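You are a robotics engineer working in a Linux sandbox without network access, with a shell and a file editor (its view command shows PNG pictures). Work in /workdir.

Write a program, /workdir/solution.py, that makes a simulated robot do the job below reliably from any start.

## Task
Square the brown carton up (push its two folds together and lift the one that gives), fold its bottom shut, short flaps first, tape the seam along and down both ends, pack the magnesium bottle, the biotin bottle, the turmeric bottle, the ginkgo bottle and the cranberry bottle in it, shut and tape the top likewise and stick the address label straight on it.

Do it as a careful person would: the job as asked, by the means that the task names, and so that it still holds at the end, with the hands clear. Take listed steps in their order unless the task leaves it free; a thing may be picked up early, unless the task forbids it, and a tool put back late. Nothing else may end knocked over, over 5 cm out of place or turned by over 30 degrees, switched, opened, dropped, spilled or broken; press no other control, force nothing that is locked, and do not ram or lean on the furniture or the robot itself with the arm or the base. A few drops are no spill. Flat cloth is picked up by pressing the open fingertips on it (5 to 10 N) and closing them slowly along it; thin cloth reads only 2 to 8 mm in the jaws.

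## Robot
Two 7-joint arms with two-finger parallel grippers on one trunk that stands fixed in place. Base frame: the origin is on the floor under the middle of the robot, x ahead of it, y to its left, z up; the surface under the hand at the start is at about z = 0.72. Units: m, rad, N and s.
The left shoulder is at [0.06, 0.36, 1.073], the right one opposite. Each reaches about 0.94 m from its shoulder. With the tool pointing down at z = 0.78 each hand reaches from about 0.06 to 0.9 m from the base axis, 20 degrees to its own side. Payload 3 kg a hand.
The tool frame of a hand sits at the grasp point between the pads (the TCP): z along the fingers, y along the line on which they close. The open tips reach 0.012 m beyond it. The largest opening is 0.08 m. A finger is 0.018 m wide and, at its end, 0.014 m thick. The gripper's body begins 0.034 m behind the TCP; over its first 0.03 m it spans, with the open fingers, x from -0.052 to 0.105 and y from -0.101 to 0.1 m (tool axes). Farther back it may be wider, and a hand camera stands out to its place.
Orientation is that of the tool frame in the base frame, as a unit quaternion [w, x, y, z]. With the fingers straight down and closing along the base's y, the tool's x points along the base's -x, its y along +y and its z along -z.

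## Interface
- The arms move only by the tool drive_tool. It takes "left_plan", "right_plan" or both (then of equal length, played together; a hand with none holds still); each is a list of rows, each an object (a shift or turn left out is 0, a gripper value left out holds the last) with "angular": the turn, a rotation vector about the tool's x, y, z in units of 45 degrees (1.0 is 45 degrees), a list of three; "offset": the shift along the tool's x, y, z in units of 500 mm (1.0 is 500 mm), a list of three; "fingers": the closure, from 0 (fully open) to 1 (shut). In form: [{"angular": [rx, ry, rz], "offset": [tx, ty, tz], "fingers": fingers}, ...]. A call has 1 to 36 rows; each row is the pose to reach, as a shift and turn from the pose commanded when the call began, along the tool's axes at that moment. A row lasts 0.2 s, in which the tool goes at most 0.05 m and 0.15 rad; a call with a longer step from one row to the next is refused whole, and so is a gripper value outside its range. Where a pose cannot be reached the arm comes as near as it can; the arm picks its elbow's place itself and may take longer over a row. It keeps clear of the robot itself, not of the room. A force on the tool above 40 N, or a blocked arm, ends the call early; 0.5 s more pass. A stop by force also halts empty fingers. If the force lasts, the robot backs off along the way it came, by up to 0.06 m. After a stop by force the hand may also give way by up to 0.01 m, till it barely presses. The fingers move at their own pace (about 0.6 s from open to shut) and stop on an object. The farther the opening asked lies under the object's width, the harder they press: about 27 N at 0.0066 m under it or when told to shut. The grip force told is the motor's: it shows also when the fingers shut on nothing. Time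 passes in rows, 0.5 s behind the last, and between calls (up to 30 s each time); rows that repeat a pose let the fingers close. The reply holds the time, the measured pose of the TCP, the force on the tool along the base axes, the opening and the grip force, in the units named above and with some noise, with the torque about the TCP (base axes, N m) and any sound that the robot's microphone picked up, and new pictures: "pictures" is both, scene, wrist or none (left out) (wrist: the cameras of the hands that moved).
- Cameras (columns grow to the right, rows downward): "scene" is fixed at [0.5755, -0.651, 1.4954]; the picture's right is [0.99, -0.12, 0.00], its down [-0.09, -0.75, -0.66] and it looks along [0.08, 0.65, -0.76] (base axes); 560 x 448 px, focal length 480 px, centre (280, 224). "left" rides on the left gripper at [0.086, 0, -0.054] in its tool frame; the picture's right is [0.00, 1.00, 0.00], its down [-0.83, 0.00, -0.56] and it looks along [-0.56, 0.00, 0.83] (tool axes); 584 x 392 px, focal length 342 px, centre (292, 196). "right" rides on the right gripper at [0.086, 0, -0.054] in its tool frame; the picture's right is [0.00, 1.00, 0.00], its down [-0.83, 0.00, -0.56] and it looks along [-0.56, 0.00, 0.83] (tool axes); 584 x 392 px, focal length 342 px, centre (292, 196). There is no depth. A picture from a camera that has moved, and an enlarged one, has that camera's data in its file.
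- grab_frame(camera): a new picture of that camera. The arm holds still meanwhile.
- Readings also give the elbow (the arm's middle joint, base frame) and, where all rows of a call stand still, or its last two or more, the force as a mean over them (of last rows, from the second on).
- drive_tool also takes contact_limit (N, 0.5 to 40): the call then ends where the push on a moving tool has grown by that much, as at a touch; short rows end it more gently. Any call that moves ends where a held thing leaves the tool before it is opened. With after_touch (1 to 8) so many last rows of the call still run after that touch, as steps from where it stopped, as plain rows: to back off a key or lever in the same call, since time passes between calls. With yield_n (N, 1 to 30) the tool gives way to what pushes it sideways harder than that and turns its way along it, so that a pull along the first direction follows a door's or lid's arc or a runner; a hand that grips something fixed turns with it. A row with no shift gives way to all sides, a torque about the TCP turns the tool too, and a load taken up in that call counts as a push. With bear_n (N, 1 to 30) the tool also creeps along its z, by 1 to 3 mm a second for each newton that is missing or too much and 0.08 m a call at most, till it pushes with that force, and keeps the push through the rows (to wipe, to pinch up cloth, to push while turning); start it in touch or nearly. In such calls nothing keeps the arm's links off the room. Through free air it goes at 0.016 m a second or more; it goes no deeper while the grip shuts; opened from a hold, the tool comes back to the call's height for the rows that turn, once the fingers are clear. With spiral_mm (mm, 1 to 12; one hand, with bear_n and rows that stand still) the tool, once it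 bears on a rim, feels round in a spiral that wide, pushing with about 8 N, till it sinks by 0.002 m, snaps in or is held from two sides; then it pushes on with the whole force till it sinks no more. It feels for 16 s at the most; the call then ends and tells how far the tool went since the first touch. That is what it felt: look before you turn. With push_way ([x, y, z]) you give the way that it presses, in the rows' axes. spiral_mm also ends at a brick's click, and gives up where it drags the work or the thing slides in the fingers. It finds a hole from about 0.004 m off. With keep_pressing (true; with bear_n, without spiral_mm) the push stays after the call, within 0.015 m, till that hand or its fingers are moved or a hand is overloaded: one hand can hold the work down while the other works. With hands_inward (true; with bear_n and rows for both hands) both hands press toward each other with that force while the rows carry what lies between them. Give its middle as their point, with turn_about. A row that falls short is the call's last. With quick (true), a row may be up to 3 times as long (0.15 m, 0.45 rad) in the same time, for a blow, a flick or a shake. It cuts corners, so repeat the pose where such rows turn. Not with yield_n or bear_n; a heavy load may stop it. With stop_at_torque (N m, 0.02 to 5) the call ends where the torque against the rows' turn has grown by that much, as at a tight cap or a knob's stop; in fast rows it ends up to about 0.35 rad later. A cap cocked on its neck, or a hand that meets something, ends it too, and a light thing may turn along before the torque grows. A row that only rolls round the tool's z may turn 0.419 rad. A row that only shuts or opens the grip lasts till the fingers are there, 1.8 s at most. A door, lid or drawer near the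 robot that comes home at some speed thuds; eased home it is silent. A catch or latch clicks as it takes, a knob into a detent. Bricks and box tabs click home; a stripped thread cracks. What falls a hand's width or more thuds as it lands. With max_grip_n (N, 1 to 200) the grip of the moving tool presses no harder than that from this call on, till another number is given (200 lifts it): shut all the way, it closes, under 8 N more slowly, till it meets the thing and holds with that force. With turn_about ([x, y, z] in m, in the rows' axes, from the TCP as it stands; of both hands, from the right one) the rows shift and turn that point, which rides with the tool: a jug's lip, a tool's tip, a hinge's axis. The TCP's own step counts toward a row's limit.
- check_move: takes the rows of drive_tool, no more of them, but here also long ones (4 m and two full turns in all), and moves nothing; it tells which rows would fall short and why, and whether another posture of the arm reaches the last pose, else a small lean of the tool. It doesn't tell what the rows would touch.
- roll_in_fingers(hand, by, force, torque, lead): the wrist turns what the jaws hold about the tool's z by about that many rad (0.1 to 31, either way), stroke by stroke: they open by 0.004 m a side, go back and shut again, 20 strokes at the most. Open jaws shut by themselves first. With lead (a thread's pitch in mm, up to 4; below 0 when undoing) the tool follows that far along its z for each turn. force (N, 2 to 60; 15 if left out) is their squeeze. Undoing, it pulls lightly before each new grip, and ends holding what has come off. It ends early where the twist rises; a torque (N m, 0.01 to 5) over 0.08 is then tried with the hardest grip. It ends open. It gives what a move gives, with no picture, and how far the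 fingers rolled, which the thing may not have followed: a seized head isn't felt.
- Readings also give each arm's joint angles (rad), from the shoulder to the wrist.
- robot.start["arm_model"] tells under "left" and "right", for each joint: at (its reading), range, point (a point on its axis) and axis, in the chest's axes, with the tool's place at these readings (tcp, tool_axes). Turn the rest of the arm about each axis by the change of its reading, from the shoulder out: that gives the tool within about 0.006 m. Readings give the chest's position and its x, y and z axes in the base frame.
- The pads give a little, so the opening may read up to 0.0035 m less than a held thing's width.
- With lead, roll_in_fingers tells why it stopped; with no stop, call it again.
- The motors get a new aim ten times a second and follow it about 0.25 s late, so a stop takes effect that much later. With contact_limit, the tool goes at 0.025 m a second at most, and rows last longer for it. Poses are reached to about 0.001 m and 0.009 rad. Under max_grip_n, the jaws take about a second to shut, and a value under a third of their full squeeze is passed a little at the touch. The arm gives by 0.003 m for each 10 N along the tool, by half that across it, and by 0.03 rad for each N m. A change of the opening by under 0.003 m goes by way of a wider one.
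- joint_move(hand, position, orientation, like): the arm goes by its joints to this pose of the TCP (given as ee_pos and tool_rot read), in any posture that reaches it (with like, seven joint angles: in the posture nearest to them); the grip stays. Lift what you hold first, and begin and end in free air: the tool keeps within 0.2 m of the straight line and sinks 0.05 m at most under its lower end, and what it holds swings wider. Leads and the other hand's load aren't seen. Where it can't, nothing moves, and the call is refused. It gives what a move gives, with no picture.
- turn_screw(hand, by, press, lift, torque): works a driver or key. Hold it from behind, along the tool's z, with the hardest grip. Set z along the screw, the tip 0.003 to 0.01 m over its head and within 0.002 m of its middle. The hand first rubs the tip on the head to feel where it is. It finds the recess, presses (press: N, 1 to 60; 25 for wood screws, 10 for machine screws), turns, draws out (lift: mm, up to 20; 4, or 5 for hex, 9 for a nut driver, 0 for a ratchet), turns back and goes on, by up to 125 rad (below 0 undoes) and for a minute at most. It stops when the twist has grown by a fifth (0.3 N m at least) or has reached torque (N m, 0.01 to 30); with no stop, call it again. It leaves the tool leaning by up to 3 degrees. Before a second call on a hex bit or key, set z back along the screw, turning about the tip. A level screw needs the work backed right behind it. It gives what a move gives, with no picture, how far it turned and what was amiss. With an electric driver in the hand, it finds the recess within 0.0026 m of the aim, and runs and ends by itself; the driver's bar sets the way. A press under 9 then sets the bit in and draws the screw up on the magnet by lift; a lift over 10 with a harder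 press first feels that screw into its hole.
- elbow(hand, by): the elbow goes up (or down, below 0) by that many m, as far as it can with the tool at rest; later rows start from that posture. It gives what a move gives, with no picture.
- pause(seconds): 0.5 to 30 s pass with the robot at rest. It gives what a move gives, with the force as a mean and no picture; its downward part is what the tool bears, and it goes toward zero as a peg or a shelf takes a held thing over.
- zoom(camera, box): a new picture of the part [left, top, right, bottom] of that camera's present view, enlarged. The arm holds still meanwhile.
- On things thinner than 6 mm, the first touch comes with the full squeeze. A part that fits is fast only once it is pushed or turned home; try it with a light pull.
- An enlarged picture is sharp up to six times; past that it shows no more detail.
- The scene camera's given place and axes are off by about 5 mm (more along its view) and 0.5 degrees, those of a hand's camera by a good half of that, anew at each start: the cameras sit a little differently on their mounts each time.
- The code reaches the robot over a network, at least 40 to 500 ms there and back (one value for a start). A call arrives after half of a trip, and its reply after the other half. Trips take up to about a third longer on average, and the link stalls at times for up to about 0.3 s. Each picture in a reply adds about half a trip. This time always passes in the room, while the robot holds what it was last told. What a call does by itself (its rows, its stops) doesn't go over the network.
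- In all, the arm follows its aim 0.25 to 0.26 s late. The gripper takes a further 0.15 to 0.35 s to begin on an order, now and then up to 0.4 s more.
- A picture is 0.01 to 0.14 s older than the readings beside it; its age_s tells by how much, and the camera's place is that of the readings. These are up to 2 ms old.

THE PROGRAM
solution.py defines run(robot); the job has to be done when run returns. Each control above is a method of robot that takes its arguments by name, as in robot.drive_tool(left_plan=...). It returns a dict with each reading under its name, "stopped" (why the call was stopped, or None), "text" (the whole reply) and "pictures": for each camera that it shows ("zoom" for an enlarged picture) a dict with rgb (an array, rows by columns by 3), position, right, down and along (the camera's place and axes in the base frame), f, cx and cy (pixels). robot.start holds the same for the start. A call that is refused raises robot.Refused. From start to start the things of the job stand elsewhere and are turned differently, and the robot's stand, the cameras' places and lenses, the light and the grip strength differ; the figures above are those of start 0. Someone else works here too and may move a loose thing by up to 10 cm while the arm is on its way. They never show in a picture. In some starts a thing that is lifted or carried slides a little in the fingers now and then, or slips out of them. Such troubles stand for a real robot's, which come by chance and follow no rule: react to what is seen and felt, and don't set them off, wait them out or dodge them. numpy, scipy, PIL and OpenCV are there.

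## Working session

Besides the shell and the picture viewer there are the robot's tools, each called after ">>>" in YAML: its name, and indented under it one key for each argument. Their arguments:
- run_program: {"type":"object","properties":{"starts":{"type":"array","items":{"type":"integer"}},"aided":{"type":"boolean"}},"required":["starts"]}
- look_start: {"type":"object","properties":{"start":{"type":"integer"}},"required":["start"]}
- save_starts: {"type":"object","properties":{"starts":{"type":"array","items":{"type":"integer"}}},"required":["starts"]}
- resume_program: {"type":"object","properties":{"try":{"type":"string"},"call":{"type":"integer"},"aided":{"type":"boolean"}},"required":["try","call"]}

Start 0 reads:
time_s: 0.0
left_ee_pos: [0.5754, 0.3392, 1.059]
left_tool_rot: [0.0, 0.0, 1.0, 0.0]
left_wrist_force: [-0.3, -0.3, 0.0]
left_ft_torque: [-0.03, -0.02, 0.03]
left_finger_gap: 0.0798
left_grasp_force: 0.1
left_joint angles: [-0.003, -0.082, 0.044, 2.197, 0.003, 1.026, 0.037]
left_elbow: [0.1186, 0.3567, 1.3938]
right_ee_pos: [0.545, -0.2544, 1.0614]
right_tool_rot: [0.0, 0.0, 1.0, 0.0]
right_wrist_force: [-0.5, 0.0, 0.1]
right_ft_torque: [0.03, 0.0, -0.01]
right_finger_gap: 0.08
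right_grasp_force: 0.2
right_joint angles: [0.119, -0.141, 0.094, 2.257, 0.016, 1.025, 0.202]
right_elbow: [0.0958, -0.3471, 1.3975]
chest position: [0.0, 0.0, 1.0729]
chest axes: [[1.0, 0.0, 0.0], [0.0, 1.0, 0.0], [0.0, 0.0, 1.0]]
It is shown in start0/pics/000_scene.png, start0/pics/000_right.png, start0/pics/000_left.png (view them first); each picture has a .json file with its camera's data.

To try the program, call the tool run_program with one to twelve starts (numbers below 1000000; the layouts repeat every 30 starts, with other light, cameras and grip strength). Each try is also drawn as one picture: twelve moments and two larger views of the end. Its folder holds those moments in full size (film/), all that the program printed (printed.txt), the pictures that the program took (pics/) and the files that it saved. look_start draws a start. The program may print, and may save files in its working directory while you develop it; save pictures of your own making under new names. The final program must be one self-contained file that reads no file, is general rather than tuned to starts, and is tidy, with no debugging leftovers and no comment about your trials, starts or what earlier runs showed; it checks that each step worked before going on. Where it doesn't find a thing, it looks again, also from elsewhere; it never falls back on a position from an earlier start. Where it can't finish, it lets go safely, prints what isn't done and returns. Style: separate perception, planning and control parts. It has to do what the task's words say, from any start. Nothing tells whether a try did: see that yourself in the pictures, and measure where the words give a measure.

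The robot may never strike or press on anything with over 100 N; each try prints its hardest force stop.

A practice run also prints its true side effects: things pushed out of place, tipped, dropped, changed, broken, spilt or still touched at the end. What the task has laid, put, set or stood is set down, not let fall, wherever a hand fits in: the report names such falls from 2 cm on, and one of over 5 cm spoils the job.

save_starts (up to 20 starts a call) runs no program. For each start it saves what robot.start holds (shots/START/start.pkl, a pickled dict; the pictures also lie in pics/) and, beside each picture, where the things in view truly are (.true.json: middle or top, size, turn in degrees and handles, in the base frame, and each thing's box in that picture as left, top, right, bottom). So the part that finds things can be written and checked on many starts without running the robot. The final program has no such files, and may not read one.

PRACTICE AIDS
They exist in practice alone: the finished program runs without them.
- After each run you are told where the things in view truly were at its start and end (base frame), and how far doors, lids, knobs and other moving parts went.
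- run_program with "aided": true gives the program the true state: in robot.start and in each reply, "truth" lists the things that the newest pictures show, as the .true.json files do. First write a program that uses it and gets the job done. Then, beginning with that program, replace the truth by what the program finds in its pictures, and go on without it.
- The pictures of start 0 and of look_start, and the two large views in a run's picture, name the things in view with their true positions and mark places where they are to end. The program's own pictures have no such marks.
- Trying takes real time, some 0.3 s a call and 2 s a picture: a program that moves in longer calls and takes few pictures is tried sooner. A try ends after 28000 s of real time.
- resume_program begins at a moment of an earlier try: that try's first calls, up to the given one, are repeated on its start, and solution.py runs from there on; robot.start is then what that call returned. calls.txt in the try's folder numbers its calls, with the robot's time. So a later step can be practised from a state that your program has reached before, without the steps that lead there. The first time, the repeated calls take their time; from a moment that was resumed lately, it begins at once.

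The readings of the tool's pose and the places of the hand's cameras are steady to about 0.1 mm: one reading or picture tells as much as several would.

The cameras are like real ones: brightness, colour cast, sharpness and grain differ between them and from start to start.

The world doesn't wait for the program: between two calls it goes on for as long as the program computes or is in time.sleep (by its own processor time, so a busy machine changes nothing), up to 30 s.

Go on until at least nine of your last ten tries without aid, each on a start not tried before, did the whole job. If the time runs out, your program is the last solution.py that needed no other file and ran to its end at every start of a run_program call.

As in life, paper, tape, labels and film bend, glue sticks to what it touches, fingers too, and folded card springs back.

```bash
cd /workdir; ls -laR . | head -50; cat start0/pics/*.json; nproc; free -g; python3 --version
```

```text
.:
total 16
drwxr-xr-x  4 agent agent 4096 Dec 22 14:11 .
drwxr-xr-x 22 root  root  4096 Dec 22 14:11 ..
drwxr-xr-x  2 agent agent 4096 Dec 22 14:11 pics
drwxr-xr-x  3 agent agent 4096 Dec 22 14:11 start0

./pics:
total 8
drwxr-xr-x 2 agent agent 4096 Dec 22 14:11 .
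drwxr-xr-x 4 agent agent 4096 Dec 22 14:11 ..

./start0:
total 12
drwxr-xr-x 3 agent agent 4096 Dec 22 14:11 .
drwxr-xr-x 4 agent agent 4096 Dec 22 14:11 ..
drwxr-xr-x 2 agent agent 4096 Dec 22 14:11 pics

./start0/pics:
total 972
drwxr-xr-x 2 agent agent   4096 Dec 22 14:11 .
drwxr-xr-x 3 agent agent   4096 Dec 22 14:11 ..
-rw-r--r-- 1 agent agent    194 Jan  1  1970 000_left.json
-rw-r--r-- 1 agent agent 292098 Jan  1  1970 000_left.png
-rw-r--r-- 1 agent agent    197 Jan  1  1970 000_right.json
-rw-r--r-- 1 agent agent 291856 Jan  1  1970 000_right.png
-rw-r--r-- 1 agent agent    198 Jan  1  1970 000_scene.json
-rw-r--r-- 1 agent agent 383082 Jan  1  1970 000_scene.png
{"position": [0.4884, 0.3391, 1.1134], "right": [-0.0007, 1.0, -0.0005], "down": [0.8268, 0.0008, 0.5625], "along": [0.5625, -0.0, -0.8268], "f": 341.5, "cx": 292.0, "cy": 196.0, "age_s": 0.043}{"position": [0.4588, -0.255, 1.1161], "right": [-0.0008, 1.0, -0.0007], "down": [0.8268, 0.0011, 0.5626], "along": [0.5626, -0.0001, -0.8268], "f": 341.5, "cx": 292.0, "cy": 196.0, "age_s": 0.042}{"position": [0.5755, -0.651, 1.4954], "right": [0.9928, -0.1197, 0.0], "down": [-0.0904, -0.7496, -0.6557], "along": [0.0785, 0.6509, -0.7551], "f": 479.6, "cx": 280.0, "cy": 224.0, "age_s": 0.109}2
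               total        used        free      shared  buff/cache   available
Mem:               3           0           3           0           0           3
Swap:              0           0           0
Python 3.13.15
```

View /workdir/start0/pics/000_scene.png

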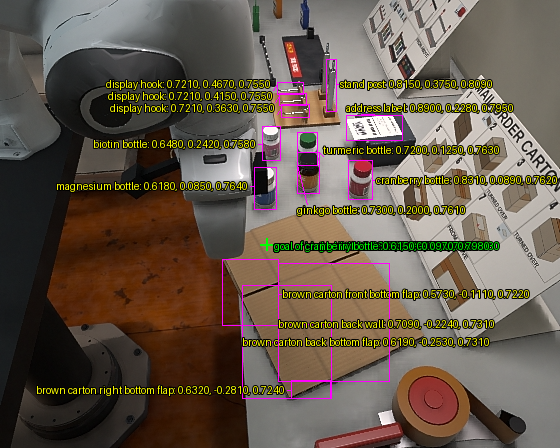

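View /workdir/start0/pics/000_right.png

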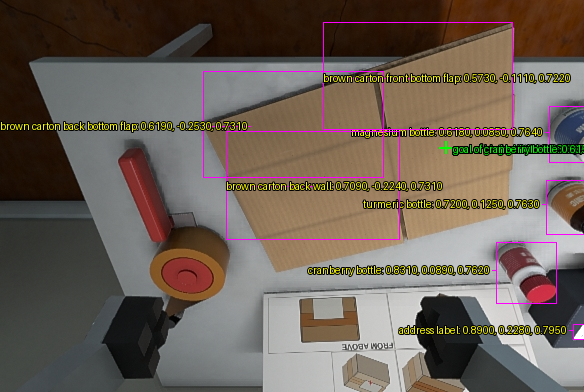

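View /workdir/start0/pics/000_left.png

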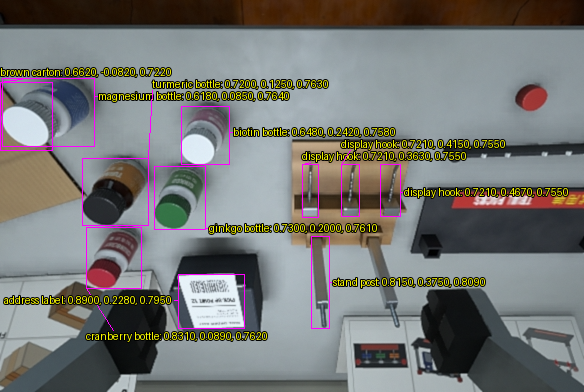

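>>> save_starts:
  starts: [0,1,2,3,4,5,6,7,8,9,10,11,12,13,14,15,16,17,18,19]

```text
shots/0: start.pkl, pics/000_scene.true.json, pics/000_right.true.json, pics/000_left.true.json
shots/1: start.pkl, pics/000_scene.true.json, pics/000_right.true.json, pics/000_left.true.json
shots/2: start.pkl, pics/000_scene.true.json, pics/000_right.true.json, pics/000_left.true.json
shots/3: start.pkl, pics/000_scene.true.json, pics/000_right.true.json, pics/000_left.true.json
shots/4: start.pkl, pics/000_scene.true.json, pics/000_right.true.json, pics/000_left.true.json
shots/5: start.pkl, pics/000_scene.true.json, pics/000_right.true.json, pics/000_left.true.json
shots/6: start.pkl, pics/000_scene.true.json, pics/000_right.true.json, pics/000_left.true.json
shots/7: start.pkl, pics/000_scene.true.json, pics/000_right.true.json, pics/000_left.true.json
shots/8: start.pkl, pics/000_scene.true.json, pics/000_right.true.json, pics/000_left.true.json
shots/9: start.pkl, pics/000_scene.true.json, pics/000_right.true.json, pics/000_left.true.json
shots/10: start.pkl, pics/000_scene.true.json, pics/000_right.true.json, pics/000_left.true.json
shots/11: start.pkl, pics/000_scene.true.json, pics/000_right.true.json, pics/000_left.true.json
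shots/12: start.pkl, pics/000_scene.true.json, pics/000_right.true.json, pics/000_left.true.json
shots/13: start.pkl, pics/000_scene.true.json, pics/000_right.true.json, pics/000_left.true.json
shots/14: start.pkl, pics/000_scene.true.json, pics/000_right.true.json, pics/000_left.true.json
shots/15: start.pkl, pics/000_scene.true.json, pics/000_right.true.json, pics/000_left.true.json
shots/16: start.pkl, pics/000_scene.true.json, pics/000_right.true.json, pics/000_left.true.json
shots/17: start.pkl, pics/000_scene.true.json, pics/000_right.true.json, pics/000_left.true.json
shots/18: start.pkl, pics/000_scene.true.json, pics/000_right.true.json, pics/000_left.true.json
shots/19: start.pkl, pics/000_scene.true.json, pics/000_right.true.json, pics/000_left.true.json
```

>>> look_start:
  start: 1

```text
time_s: 0.0
left_ee_pos: [0.4665, 0.3027, 1.0785]
left_tool_rot: [0.0, 0.0, 1.0, 0.0]
left_wrist_force: [0.9, 0.7, 0.7]
left_ft_torque: [-0.01, 0.0, 0.0]
left_finger_gap: 0.0801
left_grasp_force: 0.1
left_joint angles: [0.063, -0.424, 0.072, 2.489, 0.033, 1.077, 0.112]
left_elbow: [0.0041, 0.3561, 1.3938]
right_ee_pos: [0.591, -0.2247, 1.097]
right_tool_rot: [0.0, 0.0, 1.0, 0.0]
right_wrist_force: [-1.2, -0.2, -0.3]
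right_ft_torque: [0.03, 0.01, 0.0]
right_finger_gap: 0.0802
right_grasp_force: 0.1
right_joint angles: [0.169, -0.019, 0.08, 2.023, 0.002, 1.138, 0.248]
right_elbow: [0.1355, -0.3415, 1.3919]
chest position: [0.0, 0.0, 1.0729]
chest axes: [[1.0, 0.0, 0.0], [0.0, 1.0, 0.0], [0.0, 0.0, 1.0]]
pictures: runs/002_start1/pics/000_scene.png, runs/002_start1/pics/000_right.png, runs/002_start1/pics/000_left.png
```

```bash
cd /workdir; ls -R shots/0 runs; cat shots/0/pics/000_scene.true.json; echo; cat shots/0/pics/000_right.true.json; echo; python3 -c "
import pickle
d=pickle.load(open('shots/0/start.pkl','rb'))
for k,v in d.items():
    if k=='pictures':
        for kk,vv in v.items(): print(kk,{a:(b if a!='rgb' else b.shape) for a,b in vv.items()})
    else: print(k,v)
"
```

```text
runs:
002_start1

runs/002_start1:
pics

runs/002_start1/pics:
000_left.json
000_left.png
000_right.json
000_right.png
000_scene.json
000_scene.png

shots/0:
pics
start.pkl

shots/0/pics:
000_left.json
000_left.png
000_left.true.json
000_right.json
000_right.png
000_right.true.json
000_scene.json
000_scene.png
000_scene.true.json
{"time_s": 0.0, "things": [{"name": "brown carton", "centre": [0.662, -0.082, 0.722], "size": [0.21, 0.111, 0.004], "yaw": -72.0, "tilt": 0, "foot_top_z": [0.72, 0.723]}, {"name": "magnesium bottle", "centre": [0.618, 0.085, 0.764], "size": [0.048, 0.048, 0.088], "yaw": -71.0, "tilt": 0, "foot_top_z": [0.72, 0.808], "box": [254, 167, 276, 209]}, {"name": "brown carton inside", "top": [0.615, -0.097, 0.798], "size": [0.198, 0.138], "yaw": -72.0}, {"name": "biotin bottle", "centre": [0.648, 0.242, 0.758], "size": [0.042, 0.042, 0.076], "yaw": -137.0, "tilt": 0, "foot_top_z": [0.72, 0.796], "box": [262, 126, 280, 160]}, {"name": "turmeric bottle", "centre": [0.72, 0.125, 0.763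], "size": [0.048, 0.048, 0.086], "yaw": -72.0, "tilt": 0, "foot_top_z": [0.72, 0.806], "box": [297, 152, 319, 193]}, {"name": "ginkgo bottle", "centre": [0.73, 0.2, 0.761], "size": [0.045, 0.045, 0.082], "yaw": -108.0, "tilt": 0, "foot_top_z": [0.72, 0.802], "box": [297, 132, 317, 165]}, {"name": "cranberry bottle", "centre": [0.831, 0.089, 0.762], "size": [0.045, 0.045, 0.084], "yaw": -123.0, "tilt": 0, "foot_top_z": [0.72, 0.804], "box": [348, 160, 372, 199]}, {"name": "address label", "centre": [0.89, 0.228, 0.795], "size": [0.076, 0.114, 0.0], "yaw": -87.0, "tilt": 0, "foot_top_z": [0.794, 0.796], "box": [346, 115, 402, 140]}, {"name": "brown carton back bottom flap", "centre": [0.619, -0.253, 0.731], "handles": [[0.602, -0.295, 0.731]], "moves": "turns", "axis": [0.31, -0.95, 0.0], "pivot": [0.656, -0.242, 0.731], "now": 0.0, "shut_open": [90.0, 0.0], "box": [242, 285, 331, 398]}, {"name": "display hook", "centre": [0.721, 0.363, 0.755], "size": [0.02, 0.07, 0.025], "yaw": -90.0, "tilt": 1, "foot_top_z": [0.742, 0.768], "box": [281, 104, 309, 117]}, {"name": "brown carton right bottom flap", "centre": [0.632, -0.281, 0.724], "handles": [[0.597, -0.267, 0.724]], "moves": "turns", "axis": [-0.31, 0.95, -0.03], "pivot": [0.669, -0.269, 0.724], "now": -0.0, "shut_open": [90.0, 0.0], "box": [291, 380, 330, 398]}, {"name": "display hook", "centre": [0.721, 0.415, 0.755], "size": [0.02, 0.07, 0.025], "yaw": -90.0, "tilt": 1, "foot_top_z": [0.742, 0.768], "box": [279, 93, 306, 105]}, {"name": "stand post", "centre": [0.815, 0.375, 0.809], "size": [0.014, 0.014, 0.158], "yaw": -90.0, "tilt": 0, "foot_top_z": [0.73, 0.888], "box": [326, 59, 336, 111]}, {"name": "display hook", "centre": [0.721, 0.467, 0.755], "size": [0.02, 0.07, 0.025], "yaw": -90.0, "tilt": 1, "foot_top_z":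 [0.742, 0.768], "box": [277, 82, 303, 94]}, {"name": "brown carton front bottom flap", "centre": [0.573, -0.111, 0.722], "handles": [[0.534, -0.088, 0.722]], "moves": "turns", "axis": [-0.31, 0.95, 0.0], "pivot": [0.609, -0.099, 0.722], "now": 0.0, "shut_open": [90.0, 0.0], "box": [222, 259, 278, 325]}, {"name": "brown carton back wall", "centre": [0.709, -0.224, 0.731], "moves": "turns", "axis": [-0.95, -0.31, 0.0], "pivot": [0.741, -0.324, 0.729], "now": 178.0, "shut_open": [90.0, 0.0], "box": [278, 263, 389, 381]}]}
{"time_s": 0.0, "things": [{"name": "brown carton", "centre": [0.662, -0.082, 0.722], "size": [0.21, 0.111, 0.004], "yaw": -72.0, "tilt": 0, "foot_top_z": [0.72, 0.723]}, {"name": "magnesium bottle", "centre": [0.618, 0.085, 0.764], "size": [0.048, 0.048, 0.088], "yaw": -71.0, "tilt": 0, "foot_top_z": [0.72, 0.808], "box": [549, 106, 584, 162]}, {"name": "brown carton inside", "top": [0.615, -0.097, 0.798], "size": [0.198, 0.138], "yaw": -72.0}, {"name": "biotin bottle", "centre": [0.648, 0.242, 0.758], "size": [0.042, 0.042, 0.076], "yaw": -137.0, "tilt": 0, "foot_top_z": [0.72, 0.796]}, {"name": "turmeric bottle", "centre": [0.72, 0.125, 0.763], "size": [0.048, 0.048, 0.086], "yaw": -72.0, "tilt": 0, "foot_top_z": [0.72, 0.806], "box": [546, 180, 584, 234]}, {"name": "ginkgo bottle", "centre": [0.73, 0.2, 0.761], "size": [0.045, 0.045, 0.082], "yaw": -108.0, "tilt": 0, "foot_top_z": [0.72, 0.802]}, {"name": "cranberry bottle", "centre": [0.831, 0.089, 0.762], "size": [0.045, 0.045, 0.084], "yaw": -123.0, "tilt": 0, "foot_top_z": [0.72, 0.804], "box": [496, 242, 556, 303]}, {"name": "address label", "centre": [0.89, 0.228, 0.795], "size": [0.076, 0.114, 0.0], "yaw": -87.0, "tilt": 0, "foot_top_z": [0.794, 0.796], "box": [573, 324, 584, 339]}, {"name": "brown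 carton back bottom flap", "centre": [0.619, -0.253, 0.731], "handles": [[0.602, -0.295, 0.731]], "moves": "turns", "axis": [0.31, -0.95, 0.0], "pivot": [0.656, -0.242, 0.731], "now": 0.0, "shut_open": [90.0, 0.0], "box": [203, 71, 383, 177]}, {"name": "display hook", "centre": [0.721, 0.363, 0.755], "size": [0.02, 0.07, 0.025], "yaw": -90.0, "tilt": 1, "foot_top_z": [0.742, 0.768]}, {"name": "brown carton right bottom flap", "centre": [0.632, -0.281, 0.724], "handles": [[0.597, -0.267, 0.724]], "moves": "turns", "axis": [-0.31, 0.95, -0.03], "pivot": [0.669, -0.269, 0.724], "now": -0.0, "shut_open": [90.0, 0.0]}, {"name": "display hook", "centre": [0.721, 0.415, 0.755], "size": [0.02, 0.07, 0.025], "yaw": -90.0, "tilt": 1, "foot_top_z": [0.742, 0.768]}, {"name": "stand post", "centre": [0.815, 0.375, 0.809], "size": [0.014, 0.014, 0.158], "yaw": -90.0, "tilt": 0, "foot_top_z": [0.73, 0.888]}, {"name": "display hook", "centre": [0.721, 0.467, 0.755], "size": [0.02, 0.07, 0.025], "yaw": -90.0, "tilt": 1, "foot_top_z": [0.742, 0.768]}, {"name": "brown carton front bottom flap", "centre": [0.573, -0.111, 0.722], "handles": [[0.534, -0.088, 0.722]], "moves": "turns", "axis": [-0.31, 0.95, 0.0], "pivot": [0.609, -0.099, 0.722], "now": 0.0, "shut_open": [90.0, 0.0], "box": [323, 22, 512, 129]}, {"name": "brown carton back wall", "centre": [0.709, -0.224, 0.731], "moves": "turns", "axis": [-0.95, -0.31, 0.0], "pivot": [0.741, -0.324, 0.729], "now": 178.0, "shut_open": [90.0, 0.0], "box": [226, 131, 399, 239]}]}
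stopped None
text time_s: 0.0
left_ee_pos: [0.5754, 0.3392, 1.059]
left_tool_rot: [0.0, 0.0, 1.0, 0.0]
left_wrist_force: [-0.3, -0.3, 0.0]
left_ft_torque: [-0.03, -0.02, 0.03]
left_finger_gap: 0.0798
left_grasp_force: 0.1
left_joint angles: [-0.003, -0.082, 0.044, 2.197, 0.003, 1.026, 0.037]
left_elbow: [0.1186, 0.3567, 1.3938]
right_ee_pos: [0.545, -0.2544, 1.0614]
right_tool_rot: [0.0, 0.0, 1.0, 0.0]
right_wrist_force: [-0.5, 0.0, 0.1]
right_ft_torque: [0.03, 0.0, -0.01]
right_finger_gap: 0.08
right_grasp_force: 0.2
right_joint angles: [0.119, -0.141, 0.094, 2.257, 0.016, 1.025, 0.202]
right_elbow: [0.0958, -0.3471, 1.3975]
chest position: [0.0, 0.0, 1.0729]
chest axes: [[1.0, 0.0, 0.0], [0.0, 1.0, 0.0], [0.0, 0.0, 1.0]]
time_s 0.0
left_ee_pos [0.5754, 0.3392, 1.059]
left_tool_rot [0.0, 0.0, 1.0, 0.0]
left_wrist_force [-0.3, -0.3, 0.0]
left_ft_torque [-0.03, -0.02, 0.03]
left_finger_gap 0.0798
left_grasp_force 0.1
left_joint angles [-0.003, -0.082, 0.044, 2.197, 0.003, 1.026, 0.037]
left_elbow [0.1186, 0.3567, 1.3938]
right_ee_pos [0.545, -0.2544, 1.0614]
right_tool_rot [0.0, 0.0, 1.0, 0.0]
right_wrist_force [-0.5, 0.0, 0.1]
right_ft_torque [0.03, 0.0, -0.01]
right_finger_gap 0.08
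right_grasp_force 0.2
right_joint angles [0.119, -0.141, 0.094, 2.257, 0.016, 1.025, 0.202]
right_elbow [0.0958, -0.3471, 1.3975]
chest position [0.0, 0.0, 1.0729]
chest axes [[1.0, 0.0, 0.0], [0.0, 1.0, 0.0], [0.0, 0.0, 1.0]]
scene {'position': array([ 0.5755, -0.651 ,  1.4954]), 'right': array([ 0.9928, -0.1197,  0.    ]), 'down': array([-0.0904, -0.7496, -0.6557]), 'along': array([ 0.0785,  0.6509, -0.7551]), 'f': 479.6, 'cx': 280.0, 'cy': 224.0, 'age_s': 0.109, 'rgb': (448, 560, 3)}
right {'position': array([ 0.4588, -0.255 ,  1.1161]), 'right': array([-8.e-04,  1.e+00, -7.e-04]), 'down': array([0.8268, 0.0011, 0.5626]), 'along': array([ 5.626e-01, -1.000e-04, -8.268e-01]), 'f': 341.5, 'cx': 292.0, 'cy': 196.0, 'age_s': 0.042, 'rgb': (392, 584, 3)}
left {'position': array([0.4884, 0.3391, 1.1134]), 'right': array([-7.e-04,  1.e+00, -5.e-04]), 'down': array([8.268e-01, 8.000e-04, 5.625e-01]), 'along': array([ 0.5625, -0.    , -0.8268]), 'f': 341.5, 'cx': 292.0, 'cy': 196.0, 'age_s': 0.043, 'rgb': (392, 584, 3)}
arm_model {'left': {'at': [-0.00367, -0.08151, 0.04311, 2.19754, 0.00401, 1.02538, 0.03718], 'range': [[-2.86234, 2.86234], [-1.72788, 1.72788], [-2.86234, 2.86234], [0.10472, 3.03687], [-2.86234, 2.86234], [-0.57596, 3.12414], [-3.64774, 2.07694]], 'point': [[0.06, 0.36, 0.0], [0.06, 0.36, 0.0], [0.0343, 0.3599, 0.315], [0.1164, 0.3566, 0.3217], [0.4873, 0.3425, 0.193], [0.4873, 0.3425, 0.193], [0.5752, 0.3392, 0.086]], 'axis': [[0.0, 0.0, -1.0], [-0.0037, 1.0, 0.0], [0.0814, 0.0003, -0.9967], [0.0393, 0.9992, 0.0035], [-0.8543, 0.0318, 0.5188], [0.0372, 0.9993, 0.0], [0.0, 0.0, 1.0]], 'slides': [False, False, False, False, False, False, False], 'tcp': [0.5752, 0.3392, -0.014], 'tool_axes': [[-1.0, 0.0, 0.0], [0.0, 1.0, 0.0], [0.0, 0.0, -1.0]]}, 'right': {'at':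 [0.11833, -0.14067, 0.09338, 2.25706, 0.01536, 1.02451, 0.20281], 'range': [[-2.86234, 2.86234], [-1.72788, 1.72788], [-2.86234, 2.86234], [0.10472, 3.03687], [-2.86234, 2.86234], [-0.57596, 3.12414], [-3.64774, 2.07694]], 'point': [[0.06, -0.36, 0.0], [0.06, -0.36, 0.0], [0.016, -0.3652, 0.3129], [0.0959, -0.348, 0.3244], [0.459, -0.272, 0.1954], [0.459, -0.272, 0.1954], [0.5452, -0.2543, 0.0884]], 'axis': [[0.0, 0.0, 1.0], [-0.118, 0.993, 0.0], [-0.1391, -0.0165, 0.9901], [-0.2092, 0.9778, -0.0131], [0.837, 0.1721, -0.5195], [-0.2014, 0.9795, 0.0001], [0.0001, 0.0001, -1.0]], 'slides': [False, False, False, False, False, False, False], 'tcp': [0.5452, -0.2543, -0.0116], 'tool_axes': [[-1.0, 0.0, -0.0001], [0.0, 1.0, 0.0001], [0.0001, 0.0001, -1.0]]}}
```

>>> save_starts:
  starts: [20,21,22,23,24,25,26,27,28,29]

```text
shots/20: start.pkl, pics/000_scene.true.json, pics/000_right.true.json, pics/000_left.true.json
shots/21: start.pkl, pics/000_scene.true.json, pics/000_right.true.json, pics/000_left.true.json
shots/22: start.pkl, pics/000_scene.true.json, pics/000_right.true.json, pics/000_left.true.json
shots/23: start.pkl, pics/000_scene.true.json, pics/000_right.true.json, pics/000_left.true.json
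shots/24: start.pkl, pics/000_scene.true.json, pics/000_right.true.json, pics/000_left.true.json
shots/25: start.pkl, pics/000_scene.true.json, pics/000_right.true.json, pics/000_left.true.json
shots/26: start.pkl, pics/000_scene.true.json, pics/000_right.true.json, pics/000_left.true.json
shots/27: start.pkl, pics/000_scene.true.json, pics/000_right.true.json, pics/000_left.true.json
shots/28: start.pkl, pics/000_scene.true.json, pics/000_right.true.json, pics/000_left.true.json
shots/29: start.pkl, pics/000_scene.true.json, pics/000_right.true.json, pics/000_left.true.json
```

View /workdir/runs/002_start1/pics/000_scene.png

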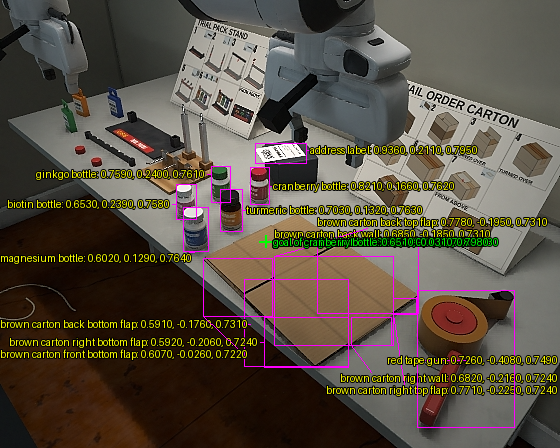

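```bash
cd /workdir; mkdir -p viz; cat > tools_montage.py <<'E'
import pickle, numpy as np
from PIL import Image, ImageDraw
for cam in ['scene','right','left']:
  for part in range(3):
    ims=[]
    for s in range(part*10,part*10+10):
        d=pickle.load(open(f'shots/{s}/start.pkl','rb'))
        im=Image.fromarray(d['pictures'][cam]['rgb']); ImageDraw.Draw(im).text((5,5),str(s),fill='yellow'); ims.append(im)
    w,h=ims[0].size
    M=Image.new('RGB',(w*4,h*3))
    for i,im in enumerate(ims): M.paste(im,((i%4)*w,(i//4)*h))
    M.save(f'viz/m_{cam}_{part}.png')
E
python3 tools_montage.py; python3 -c "
import pickle,json
for s in range(30):
    d=pickle.load(open(f'shots/{s}/start.pkl','rb'))
    p=d['pictures']['scene']
    th={}
    for c in ['scene','right','left']:
        for t in json.load(open(f'shots/{s}/pics/000_{c}.true.json'))['things']: th[t['name']]=t
    print(s,p['position'],p['f'],p['rgb'].shape,d['chest position'],d['left_ee_pos'],d['right_ee_pos'])
    for n in ['brown carton','red tape gun','address label']:
        if n in th: print('    ',n,{k:v for k,v in th[n].items() if k not in ('name','box')})
"
```

```text
0 [ 0.5755 -0.651   1.4954] 479.6 (448, 560, 3) [0.0, 0.0, 1.0729] [0.5754, 0.3392, 1.059] [0.545, -0.2544, 1.0614]
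     brown carton {'centre': [0.662, -0.082, 0.722], 'size': [0.21, 0.111, 0.004], 'yaw': -72.0, 'tilt': 0, 'foot_top_z': [0.72, 0.723]}
     address label {'centre': [0.89, 0.228, 0.795], 'size': [0.076, 0.114, 0.0], 'yaw': -87.0, 'tilt': 0, 'foot_top_z': [0.794, 0.796]}
1 [ 0.1506 -0.5877  1.3832] 477.2 (448, 560, 3) [0.0, 0.0, 1.0729] [0.4665, 0.3027, 1.0785] [0.591, -0.2247, 1.097]
     brown carton {'centre': [0.7, -0.036, 0.722], 'size': [0.21, 0.111, 0.004], 'yaw': -96.0, 'tilt': 0, 'foot_top_z': [0.72, 0.723]}
     red tape gun {'centre': [0.726, -0.408, 0.749], 'size': [0.307, 0.125, 0.058], 'yaw': 11.0, 'tilt': 0, 'foot_top_z': [0.72, 0.778], 'handles': [[0.637, -0.444, 0.749]]}
     address label {'centre': [0.936, 0.211, 0.795], 'size': [0.076, 0.114, 0.0], 'yaw': -115.0, 'tilt': 0, 'foot_top_z': [0.794, 0.796]}
2 [ 0.5659 -0.5895  1.6387] 539.8 (448, 560, 3) [-0.0, -0.0, 1.0731] [0.5321, 0.2736, 1.0882] [0.4655, -0.2435, 0.996]
     brown carton {'centre': [0.678, -0.104, 0.722], 'size': [0.21, 0.111, 0.004], 'yaw': -78.0, 'tilt': 0, 'foot_top_z': [0.72, 0.723]}
     address label {'centre': [0.926, 0.218, 0.795], 'size': [0.076, 0.114, 0.0], 'yaw': -77.0, 'tilt': 0, 'foot_top_z': [0.794, 0.796]}
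3 [0.5474 0.7034 1.4545] 508.2 (448, 560, 3) [0.0001, -0.0001, 1.073] [0.5124, 0.2525, 1.0413] [0.5695, -0.2472, 1.0088]
     brown carton {'centre': [0.701, -0.097, 0.722], 'size': [0.21, 0.111, 0.004], 'yaw': -100.0, 'tilt': 0, 'foot_top_z': [0.72, 0.723]}
     address label {'centre': [0.936, 0.243, 0.795], 'size': [0.076, 0.114, 0.0], 'yaw': -58.0, 'tilt': 0, 'foot_top_z': [0.794, 0.796]}
4 [ 0.1631 -0.594   1.503 ] 601.5 (448, 560, 3) [0.0, 0.0001, 1.0731] [0.5958, 0.293, 1.0257] [0.5487, -0.2229, 1.0007]
     brown carton {'centre': [0.692, -0.09, 0.722], 'size': [0.21, 0.111, 0.004], 'yaw': -70.0, 'tilt': 0, 'foot_top_z': [0.72, 0.723]}
     address label {'centre': [0.929, 0.211, 0.795], 'size': [0.076, 0.114, 0.0], 'yaw': -79.0, 'tilt': 0, 'foot_top_z': [0.794, 0.796]}
5 [ 0.4263 -0.7002  1.4225] 515.2 (448, 560, 3) [-0.0001, 0.0001, 1.0731] [0.557, 0.2499, 1.01] [0.5078, -0.1656, 1.0559]
     brown carton {'centre': [0.708, -0.083, 0.722], 'size': [0.21, 0.111, 0.004], 'yaw': -91.0, 'tilt': 0, 'foot_top_z': [0.72, 0.723]}
     address label {'centre': [0.912, 0.233, 0.795], 'size': [0.076, 0.114, 0.0], 'yaw': -97.0, 'tilt': 0, 'foot_top_z': [0.794, 0.796]}
6 [0.4913 0.7027 1.4042] 527.3 (448, 560, 3) [0.0002, 0.0001, 1.0731] [0.4615, 0.2754, 1.054] [0.5389, -0.1665, 1.0545]
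     brown carton {'centre': [0.685, -0.04, 0.722], 'size': [0.21, 0.111, 0.004], 'yaw': -89.0, 'tilt': 0, 'foot_top_z': [0.72, 0.723]}
     address label {'centre': [0.941, 0.172, 0.795], 'size': [0.076, 0.114, 0.0], 'yaw': -98.0, 'tilt': 0, 'foot_top_z': [0.794, 0.796]}
7 [ 0.5545 -0.583   1.5549] 526.1 (448, 560, 3) [-0.0002, 0.0001, 1.073] [0.6212, 0.2787, 1.0569] [0.5721, -0.1409, 1.0645]
     brown carton {'centre': [0.744, -0.03, 0.722], 'size': [0.21, 0.111, 0.004], 'yaw': -93.0, 'tilt': 0, 'foot_top_z': [0.72, 0.723]}
     address label {'centre': [0.935, 0.201, 0.795], 'size': [0.076, 0.114, 0.0], 'yaw': -80.0, 'tilt': 0, 'foot_top_z': [0.794, 0.796]}
8 [ 0.6129 -0.798   1.3807] 497.3 (448, 560, 3) [0.0, -0.0, 1.0732] [0.6133, 0.3293, 1.0766] [0.6163, -0.2702, 1.0991]
     brown carton {'centre': [0.704, -0.089, 0.722], 'size': [0.21, 0.111, 0.004], 'yaw': -96.0, 'tilt': 0, 'foot_top_z': [0.72, 0.723]}
     address label {'centre': [0.925, 0.161, 0.795], 'size': [0.076, 0.114, 0.0], 'yaw': -115.0, 'tilt': 0, 'foot_top_z': [0.794, 0.796]}
9 [ 0.5619 -0.8187  1.4554] 500.3 (448, 560, 3) [-0.0, 0.0002, 1.0729] [0.5858, 0.2308, 1.0351] [0.505, -0.2078, 1.0657]
     brown carton {'centre': [0.684, -0.042, 0.722], 'size': [0.21, 0.111, 0.004], 'yaw': -71.0, 'tilt': 0, 'foot_top_z': [0.72, 0.723]}
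     address label {'centre': [0.913, 0.213, 0.795], 'size': [0.076, 0.114, 0.0], 'yaw': -111.0, 'tilt': 0, 'foot_top_z': [0.794, 0.796]}
10 [ 0.2391 -0.8798  1.6473] 615.4 (448, 560, 3) [0.0, 0.0, 1.0731] [0.5339, 0.3121, 1.0874] [0.6422, -0.2536, 1.0068]
     brown carton {'centre': [0.687, -0.041, 0.722], 'size': [0.21, 0.111, 0.004], 'yaw': -99.0, 'tilt': 0, 'foot_top_z': [0.72, 0.723]}
     red tape gun {'centre': [0.785, -0.417, 0.749], 'size': [0.307, 0.125, 0.058], 'yaw': 2.0, 'tilt': 0, 'foot_top_z': [0.72, 0.778], 'handles': [[0.692, -0.438, 0.749]]}
     address label {'centre': [0.926, 0.249, 0.795], 'size': [0.076, 0.114, 0.0], 'yaw': -65.0, 'tilt': 0, 'foot_top_z': [0.794, 0.796]}
11 [ 0.6404 -0.6679  1.5463] 485.5 (448, 560, 3) [0.0001, 0.0, 1.0729] [0.5799, 0.2835, 1.0867] [0.4893, -0.1873, 1.0172]
     brown carton {'centre': [0.677, -0.1, 0.722], 'size': [0.21, 0.111, 0.004], 'yaw': -81.0, 'tilt': 0, 'foot_top_z': [0.72, 0.723]}
     address label {'centre': [0.923, 0.215, 0.795], 'size': [0.076, 0.114, 0.0], 'yaw': -97.0, 'tilt': 0, 'foot_top_z': [0.794, 0.796]}
12 [ 0.2684 -0.7029  1.3815] 533.8 (448, 560, 3) [0.0003, 0.0, 1.0731] [0.6512, 0.2425, 1.0486] [0.6359, -0.208, 1.0842]
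     brown carton {'centre': [0.698, -0.077, 0.722], 'size': [0.21, 0.111, 0.004], 'yaw': -80.0, 'tilt': 0, 'foot_top_z': [0.72, 0.723]}
     address label {'centre': [0.932, 0.233, 0.795], 'size': [0.076, 0.114, 0.0], 'yaw': -90.0, 'tilt': 0, 'foot_top_z': [0.794, 0.796]}
13 [ 0.6029 -0.673   1.5252] 525.1 (448, 560, 3) [-0.0, 0.0001, 1.0729] [0.5917, 0.3632, 1.0621] [0.5538, -0.2479, 1.0351]
     brown carton {'centre': [0.735, -0.06, 0.722], 'size': [0.21, 0.111, 0.004], 'yaw': -90.0, 'tilt': 0, 'foot_top_z': [0.72, 0.723]}
     address label {'centre': [0.93, 0.165, 0.795], 'size': [0.076, 0.114, 0.0], 'yaw': -90.0, 'tilt': 0, 'foot_top_z': [0.794, 0.796]}
14 [ 0.65   -0.7071  1.5034] 532.9 (448, 560, 3) [-0.0001, 0.0, 1.0728] [0.595, 0.2297, 1.0014] [0.5704, -0.2422, 1.012]
     brown carton {'centre': [0.735, -0.06, 0.722], 'size': [0.21, 0.111, 0.004], 'yaw': -90.0, 'tilt': 0, 'foot_top_z': [0.72, 0.723]}
     address label {'centre': [0.93, 0.165, 0.795], 'size': [0.076, 0.114, 0.0], 'yaw': -90.0, 'tilt': 0, 'foot_top_z': [0.794, 0.796]}
15 [ 0.2294 -0.6512  1.3605] 479.4 (448, 560, 3) [0.0, 0.0, 1.073] [0.5965, 0.2483, 1.0029] [0.6012, -0.2071, 1.017]
     brown carton {'centre': [0.735, -0.06, 0.722], 'size': [0.21, 0.111, 0.004], 'yaw': -90.0, 'tilt': 0, 'foot_top_z': [0.72, 0.723]}
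     address label {'centre': [0.93, 0.165, 0.795], 'size': [0.076, 0.114, 0.0], 'yaw': -90.0, 'tilt': 0, 'foot_top_z': [0.794, 0.796]}
16 [0.5438 0.5154 1.6272] 595.6 (448, 560, 3) [-0.0, -0.0001, 1.073] [0.4504, 0.2774, 1.0806] [0.4703, -0.2059, 1.021]
     brown carton {'centre': [0.735, -0.06, 0.722], 'size': [0.21, 0.111, 0.004], 'yaw': -90.0, 'tilt': 0, 'foot_top_z': [0.72, 0.723]}
     address label {'centre': [0.93, 0.165, 0.795], 'size': [0.076, 0.114, 0.0], 'yaw': -90.0, 'tilt': 0, 'foot_top_z': [0.794, 0.796]}
17 [0.414  0.6907 1.3554] 564.7 (448, 560, 3) [-0.0001, 0.0001, 1.0729] [0.5009, 0.2471, 1.079] [0.54, -0.2201, 1.0235]
     brown carton {'centre': [0.735, -0.06, 0.722], 'size': [0.21, 0.111, 0.004], 'yaw': -90.0, 'tilt': 0, 'foot_top_z': [0.72, 0.723]}
     red tape gun {'centre': [0.779, -0.428, 0.749], 'size': [0.307, 0.125, 0.058], 'yaw': 10.0, 'tilt': 0, 'foot_top_z': [0.72, 0.778], 'handles': [[0.69, -0.461, 0.749]]}
     address label {'centre': [0.93, 0.165, 0.795], 'size': [0.076, 0.114, 0.0], 'yaw': -90.0, 'tilt': 0, 'foot_top_z': [0.794, 0.796]}
18 [ 0.5549 -0.5533  1.6301] 530.2 (448, 560, 3) [0.0, -0.0001, 1.073] [0.5725, 0.3164, 1.0807] [0.5504, -0.1647, 0.9915]
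     brown carton {'centre': [0.735, -0.06, 0.722], 'size': [0.21, 0.111, 0.004], 'yaw': -90.0, 'tilt': 0, 'foot_top_z': [0.72, 0.723]}
     address label {'centre': [0.93, 0.165, 0.795], 'size': [0.076, 0.114, 0.0], 'yaw': -90.0, 'tilt': 0, 'foot_top_z': [0.794, 0.796]}
19 [-0.0926 -1.0893  1.8951] 615.4 (448, 560, 3) [-0.0, 0.0, 1.0729] [0.571, 0.3134, 1.0344] [0.6257, -0.2793, 1.0455]
     brown carton {'centre': [0.735, -0.06, 0.722], 'size': [0.21, 0.111, 0.004], 'yaw': -90.0, 'tilt': 0, 'foot_top_z': [0.72, 0.723]}
     address label {'centre': [0.93, 0.165, 0.795], 'size': [0.076, 0.114, 0.0], 'yaw': -90.0, 'tilt': 0, 'foot_top_z': [0.794, 0.796]}
20 [ 0.4799 -0.9646  1.707 ] 615.4 (448, 560, 3) [-0.0001, -0.0001, 1.073] [0.552, 0.2879, 1.0534] [0.5263, -0.1764, 1.0562]
     brown carton {'centre': [0.735, -0.06, 0.722], 'size': [0.21, 0.111, 0.004], 'yaw': -90.0, 'tilt': 0, 'foot_top_z': [0.72, 0.723]}
     address label {'centre': [0.93, 0.165, 0.795], 'size': [0.076, 0.114, 0.0], 'yaw': -90.0, 'tilt': 0, 'foot_top_z': [0.794, 0.796]}
21 [0.3192 0.9174 1.6209] 615.4 (448, 560, 3) [0.0001, 0.0001, 1.0732] [0.6436, 0.2463, 1.0944] [0.6191, -0.2123, 1.0537]
     brown carton {'centre': [0.735, -0.06, 0.722], 'size': [0.21, 0.111, 0.004], 'yaw': -90.0, 'tilt': 0, 'foot_top_z': [0.72, 0.723]}
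     address label {'centre': [0.93, 0.165, 0.795], 'size': [0.076, 0.114, 0.0], 'yaw': -90.0, 'tilt': 0, 'foot_top_z': [0.794, 0.796]}
22 [0.4748 0.5824 1.5337] 590.1 (448, 560, 3) [0.0002, 0.0001, 1.073] [0.4633, 0.2582, 1.1016] [0.5125, -0.1331, 1.1015]
     brown carton {'centre': [0.735, -0.06, 0.722], 'size': [0.21, 0.111, 0.004], 'yaw': -90.0, 'tilt': 0, 'foot_top_z': [0.72, 0.723]}
     address label {'centre': [0.93, 0.165, 0.795], 'size': [0.076, 0.114, 0.0], 'yaw': -90.0, 'tilt': 0, 'foot_top_z': [0.794, 0.796]}
23 [ 0.1586 -0.5824  1.3704] 491.7 (448, 560, 3) [0.0001, 0.0001, 1.073] [0.5681, 0.2323, 1.0417] [0.6325, -0.2768, 1.0994]
     brown carton {'centre': [0.735, -0.06, 0.722], 'size': [0.21, 0.111, 0.004], 'yaw': -90.0, 'tilt': 0, 'foot_top_z': [0.72, 0.723]}
     address label {'centre': [0.93, 0.165, 0.795], 'size': [0.076, 0.114, 0.0], 'yaw': -90.0, 'tilt': 0, 'foot_top_z': [0.794, 0.796]}
24 [0.4813 0.5926 1.5749] 615.4 (448, 560, 3) [0.0, -0.0001, 1.0729] [0.5014, 0.3113, 1.0119] [0.5528, -0.1467, 1.0953]
     brown carton {'centre': [0.735, -0.06, 0.722], 'size': [0.21, 0.111, 0.004], 'yaw': -90.0, 'tilt': 0, 'foot_top_z': [0.72, 0.723]}
     address label {'centre': [0.93, 0.165, 0.795], 'size': [0.076, 0.114, 0.0], 'yaw': -90.0, 'tilt': 0, 'foot_top_z': [0.794, 0.796]}
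25 [0.556  0.7226 1.3541] 535.3 (448, 560, 3) [-0.0002, -0.0002, 1.073] [0.5243, 0.2297, 1.0543] [0.507, -0.1751, 1.0192]
     brown carton {'centre': [0.735, -0.06, 0.722], 'size': [0.21, 0.111, 0.004], 'yaw': -90.0, 'tilt': 0, 'foot_top_z': [0.72, 0.723]}
     address label {'centre': [0.93, 0.165, 0.795], 'size': [0.076, 0.114, 0.0], 'yaw': -90.0, 'tilt': 0, 'foot_top_z': [0.794, 0.796]}
26 [ 0.2128 -0.5967  1.4122] 485.9 (448, 560, 3) [-0.0, -0.0002, 1.0732] [0.568, 0.2166, 1.0984] [0.655, -0.1851, 1.0729]
     brown carton {'centre': [0.735, -0.06, 0.722], 'size': [0.21, 0.111, 0.004], 'yaw': -90.0, 'tilt': 0, 'foot_top_z': [0.72, 0.723]}
     address label {'centre': [0.93, 0.165, 0.795], 'size': [0.076, 0.114, 0.0], 'yaw': -90.0, 'tilt': 0, 'foot_top_z': [0.794, 0.796]}
27 [ 0.3205 -0.5754  1.518 ] 568.9 (448, 560, 3) [-0.0, -0.0, 1.0729] [0.5202, 0.2967, 1.0218] [0.6542, -0.2425, 1.0154]
     brown carton {'centre': [0.735, -0.06, 0.722], 'size': [0.21, 0.111, 0.004], 'yaw': -90.0, 'tilt': 0, 'foot_top_z': [0.72, 0.723]}
     address label {'centre': [0.93, 0.165, 0.795], 'size': [0.076, 0.114, 0.0], 'yaw': -90.0, 'tilt': 0, 'foot_top_z': [0.794, 0.796]}
28 [ 0.5427 -0.6447  1.549 ] 525.8 (448, 560, 3) [-0.0001, -0.0001, 1.0731] [0.6017, 0.2539, 1.0639] [0.5646, -0.2311, 1.0804]
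     brown carton {'centre': [0.735, -0.06, 0.722], 'size': [0.21, 0.111, 0.004], 'yaw': -90.0, 'tilt': 0, 'foot_top_z': [0.72, 0.723]}
     address label {'centre': [0.93, 0.165, 0.795], 'size': [0.076, 0.114, 0.0], 'yaw': -90.0, 'tilt': 0, 'foot_top_z': [0.794, 0.796]}
29 [ 0.6111 -0.7015  1.4983] 505.6 (448, 560, 3) [0.0001, -0.0001, 1.073] [0.6203, 0.2984, 1.07] [0.585, -0.2429, 1.0878]
     brown carton {'centre': [0.735, -0.06, 0.722], 'size': [0.21, 0.111, 0.004], 'yaw': -90.0, 'tilt': 0, 'foot_top_z': [0.72, 0.723]}
     address label {'centre': [0.93, 0.165, 0.795], 'size': [0.076, 0.114, 0.0], 'yaw': -90.0, 'tilt': 0, 'foot_top_z': [0.794, 0.796]}
```

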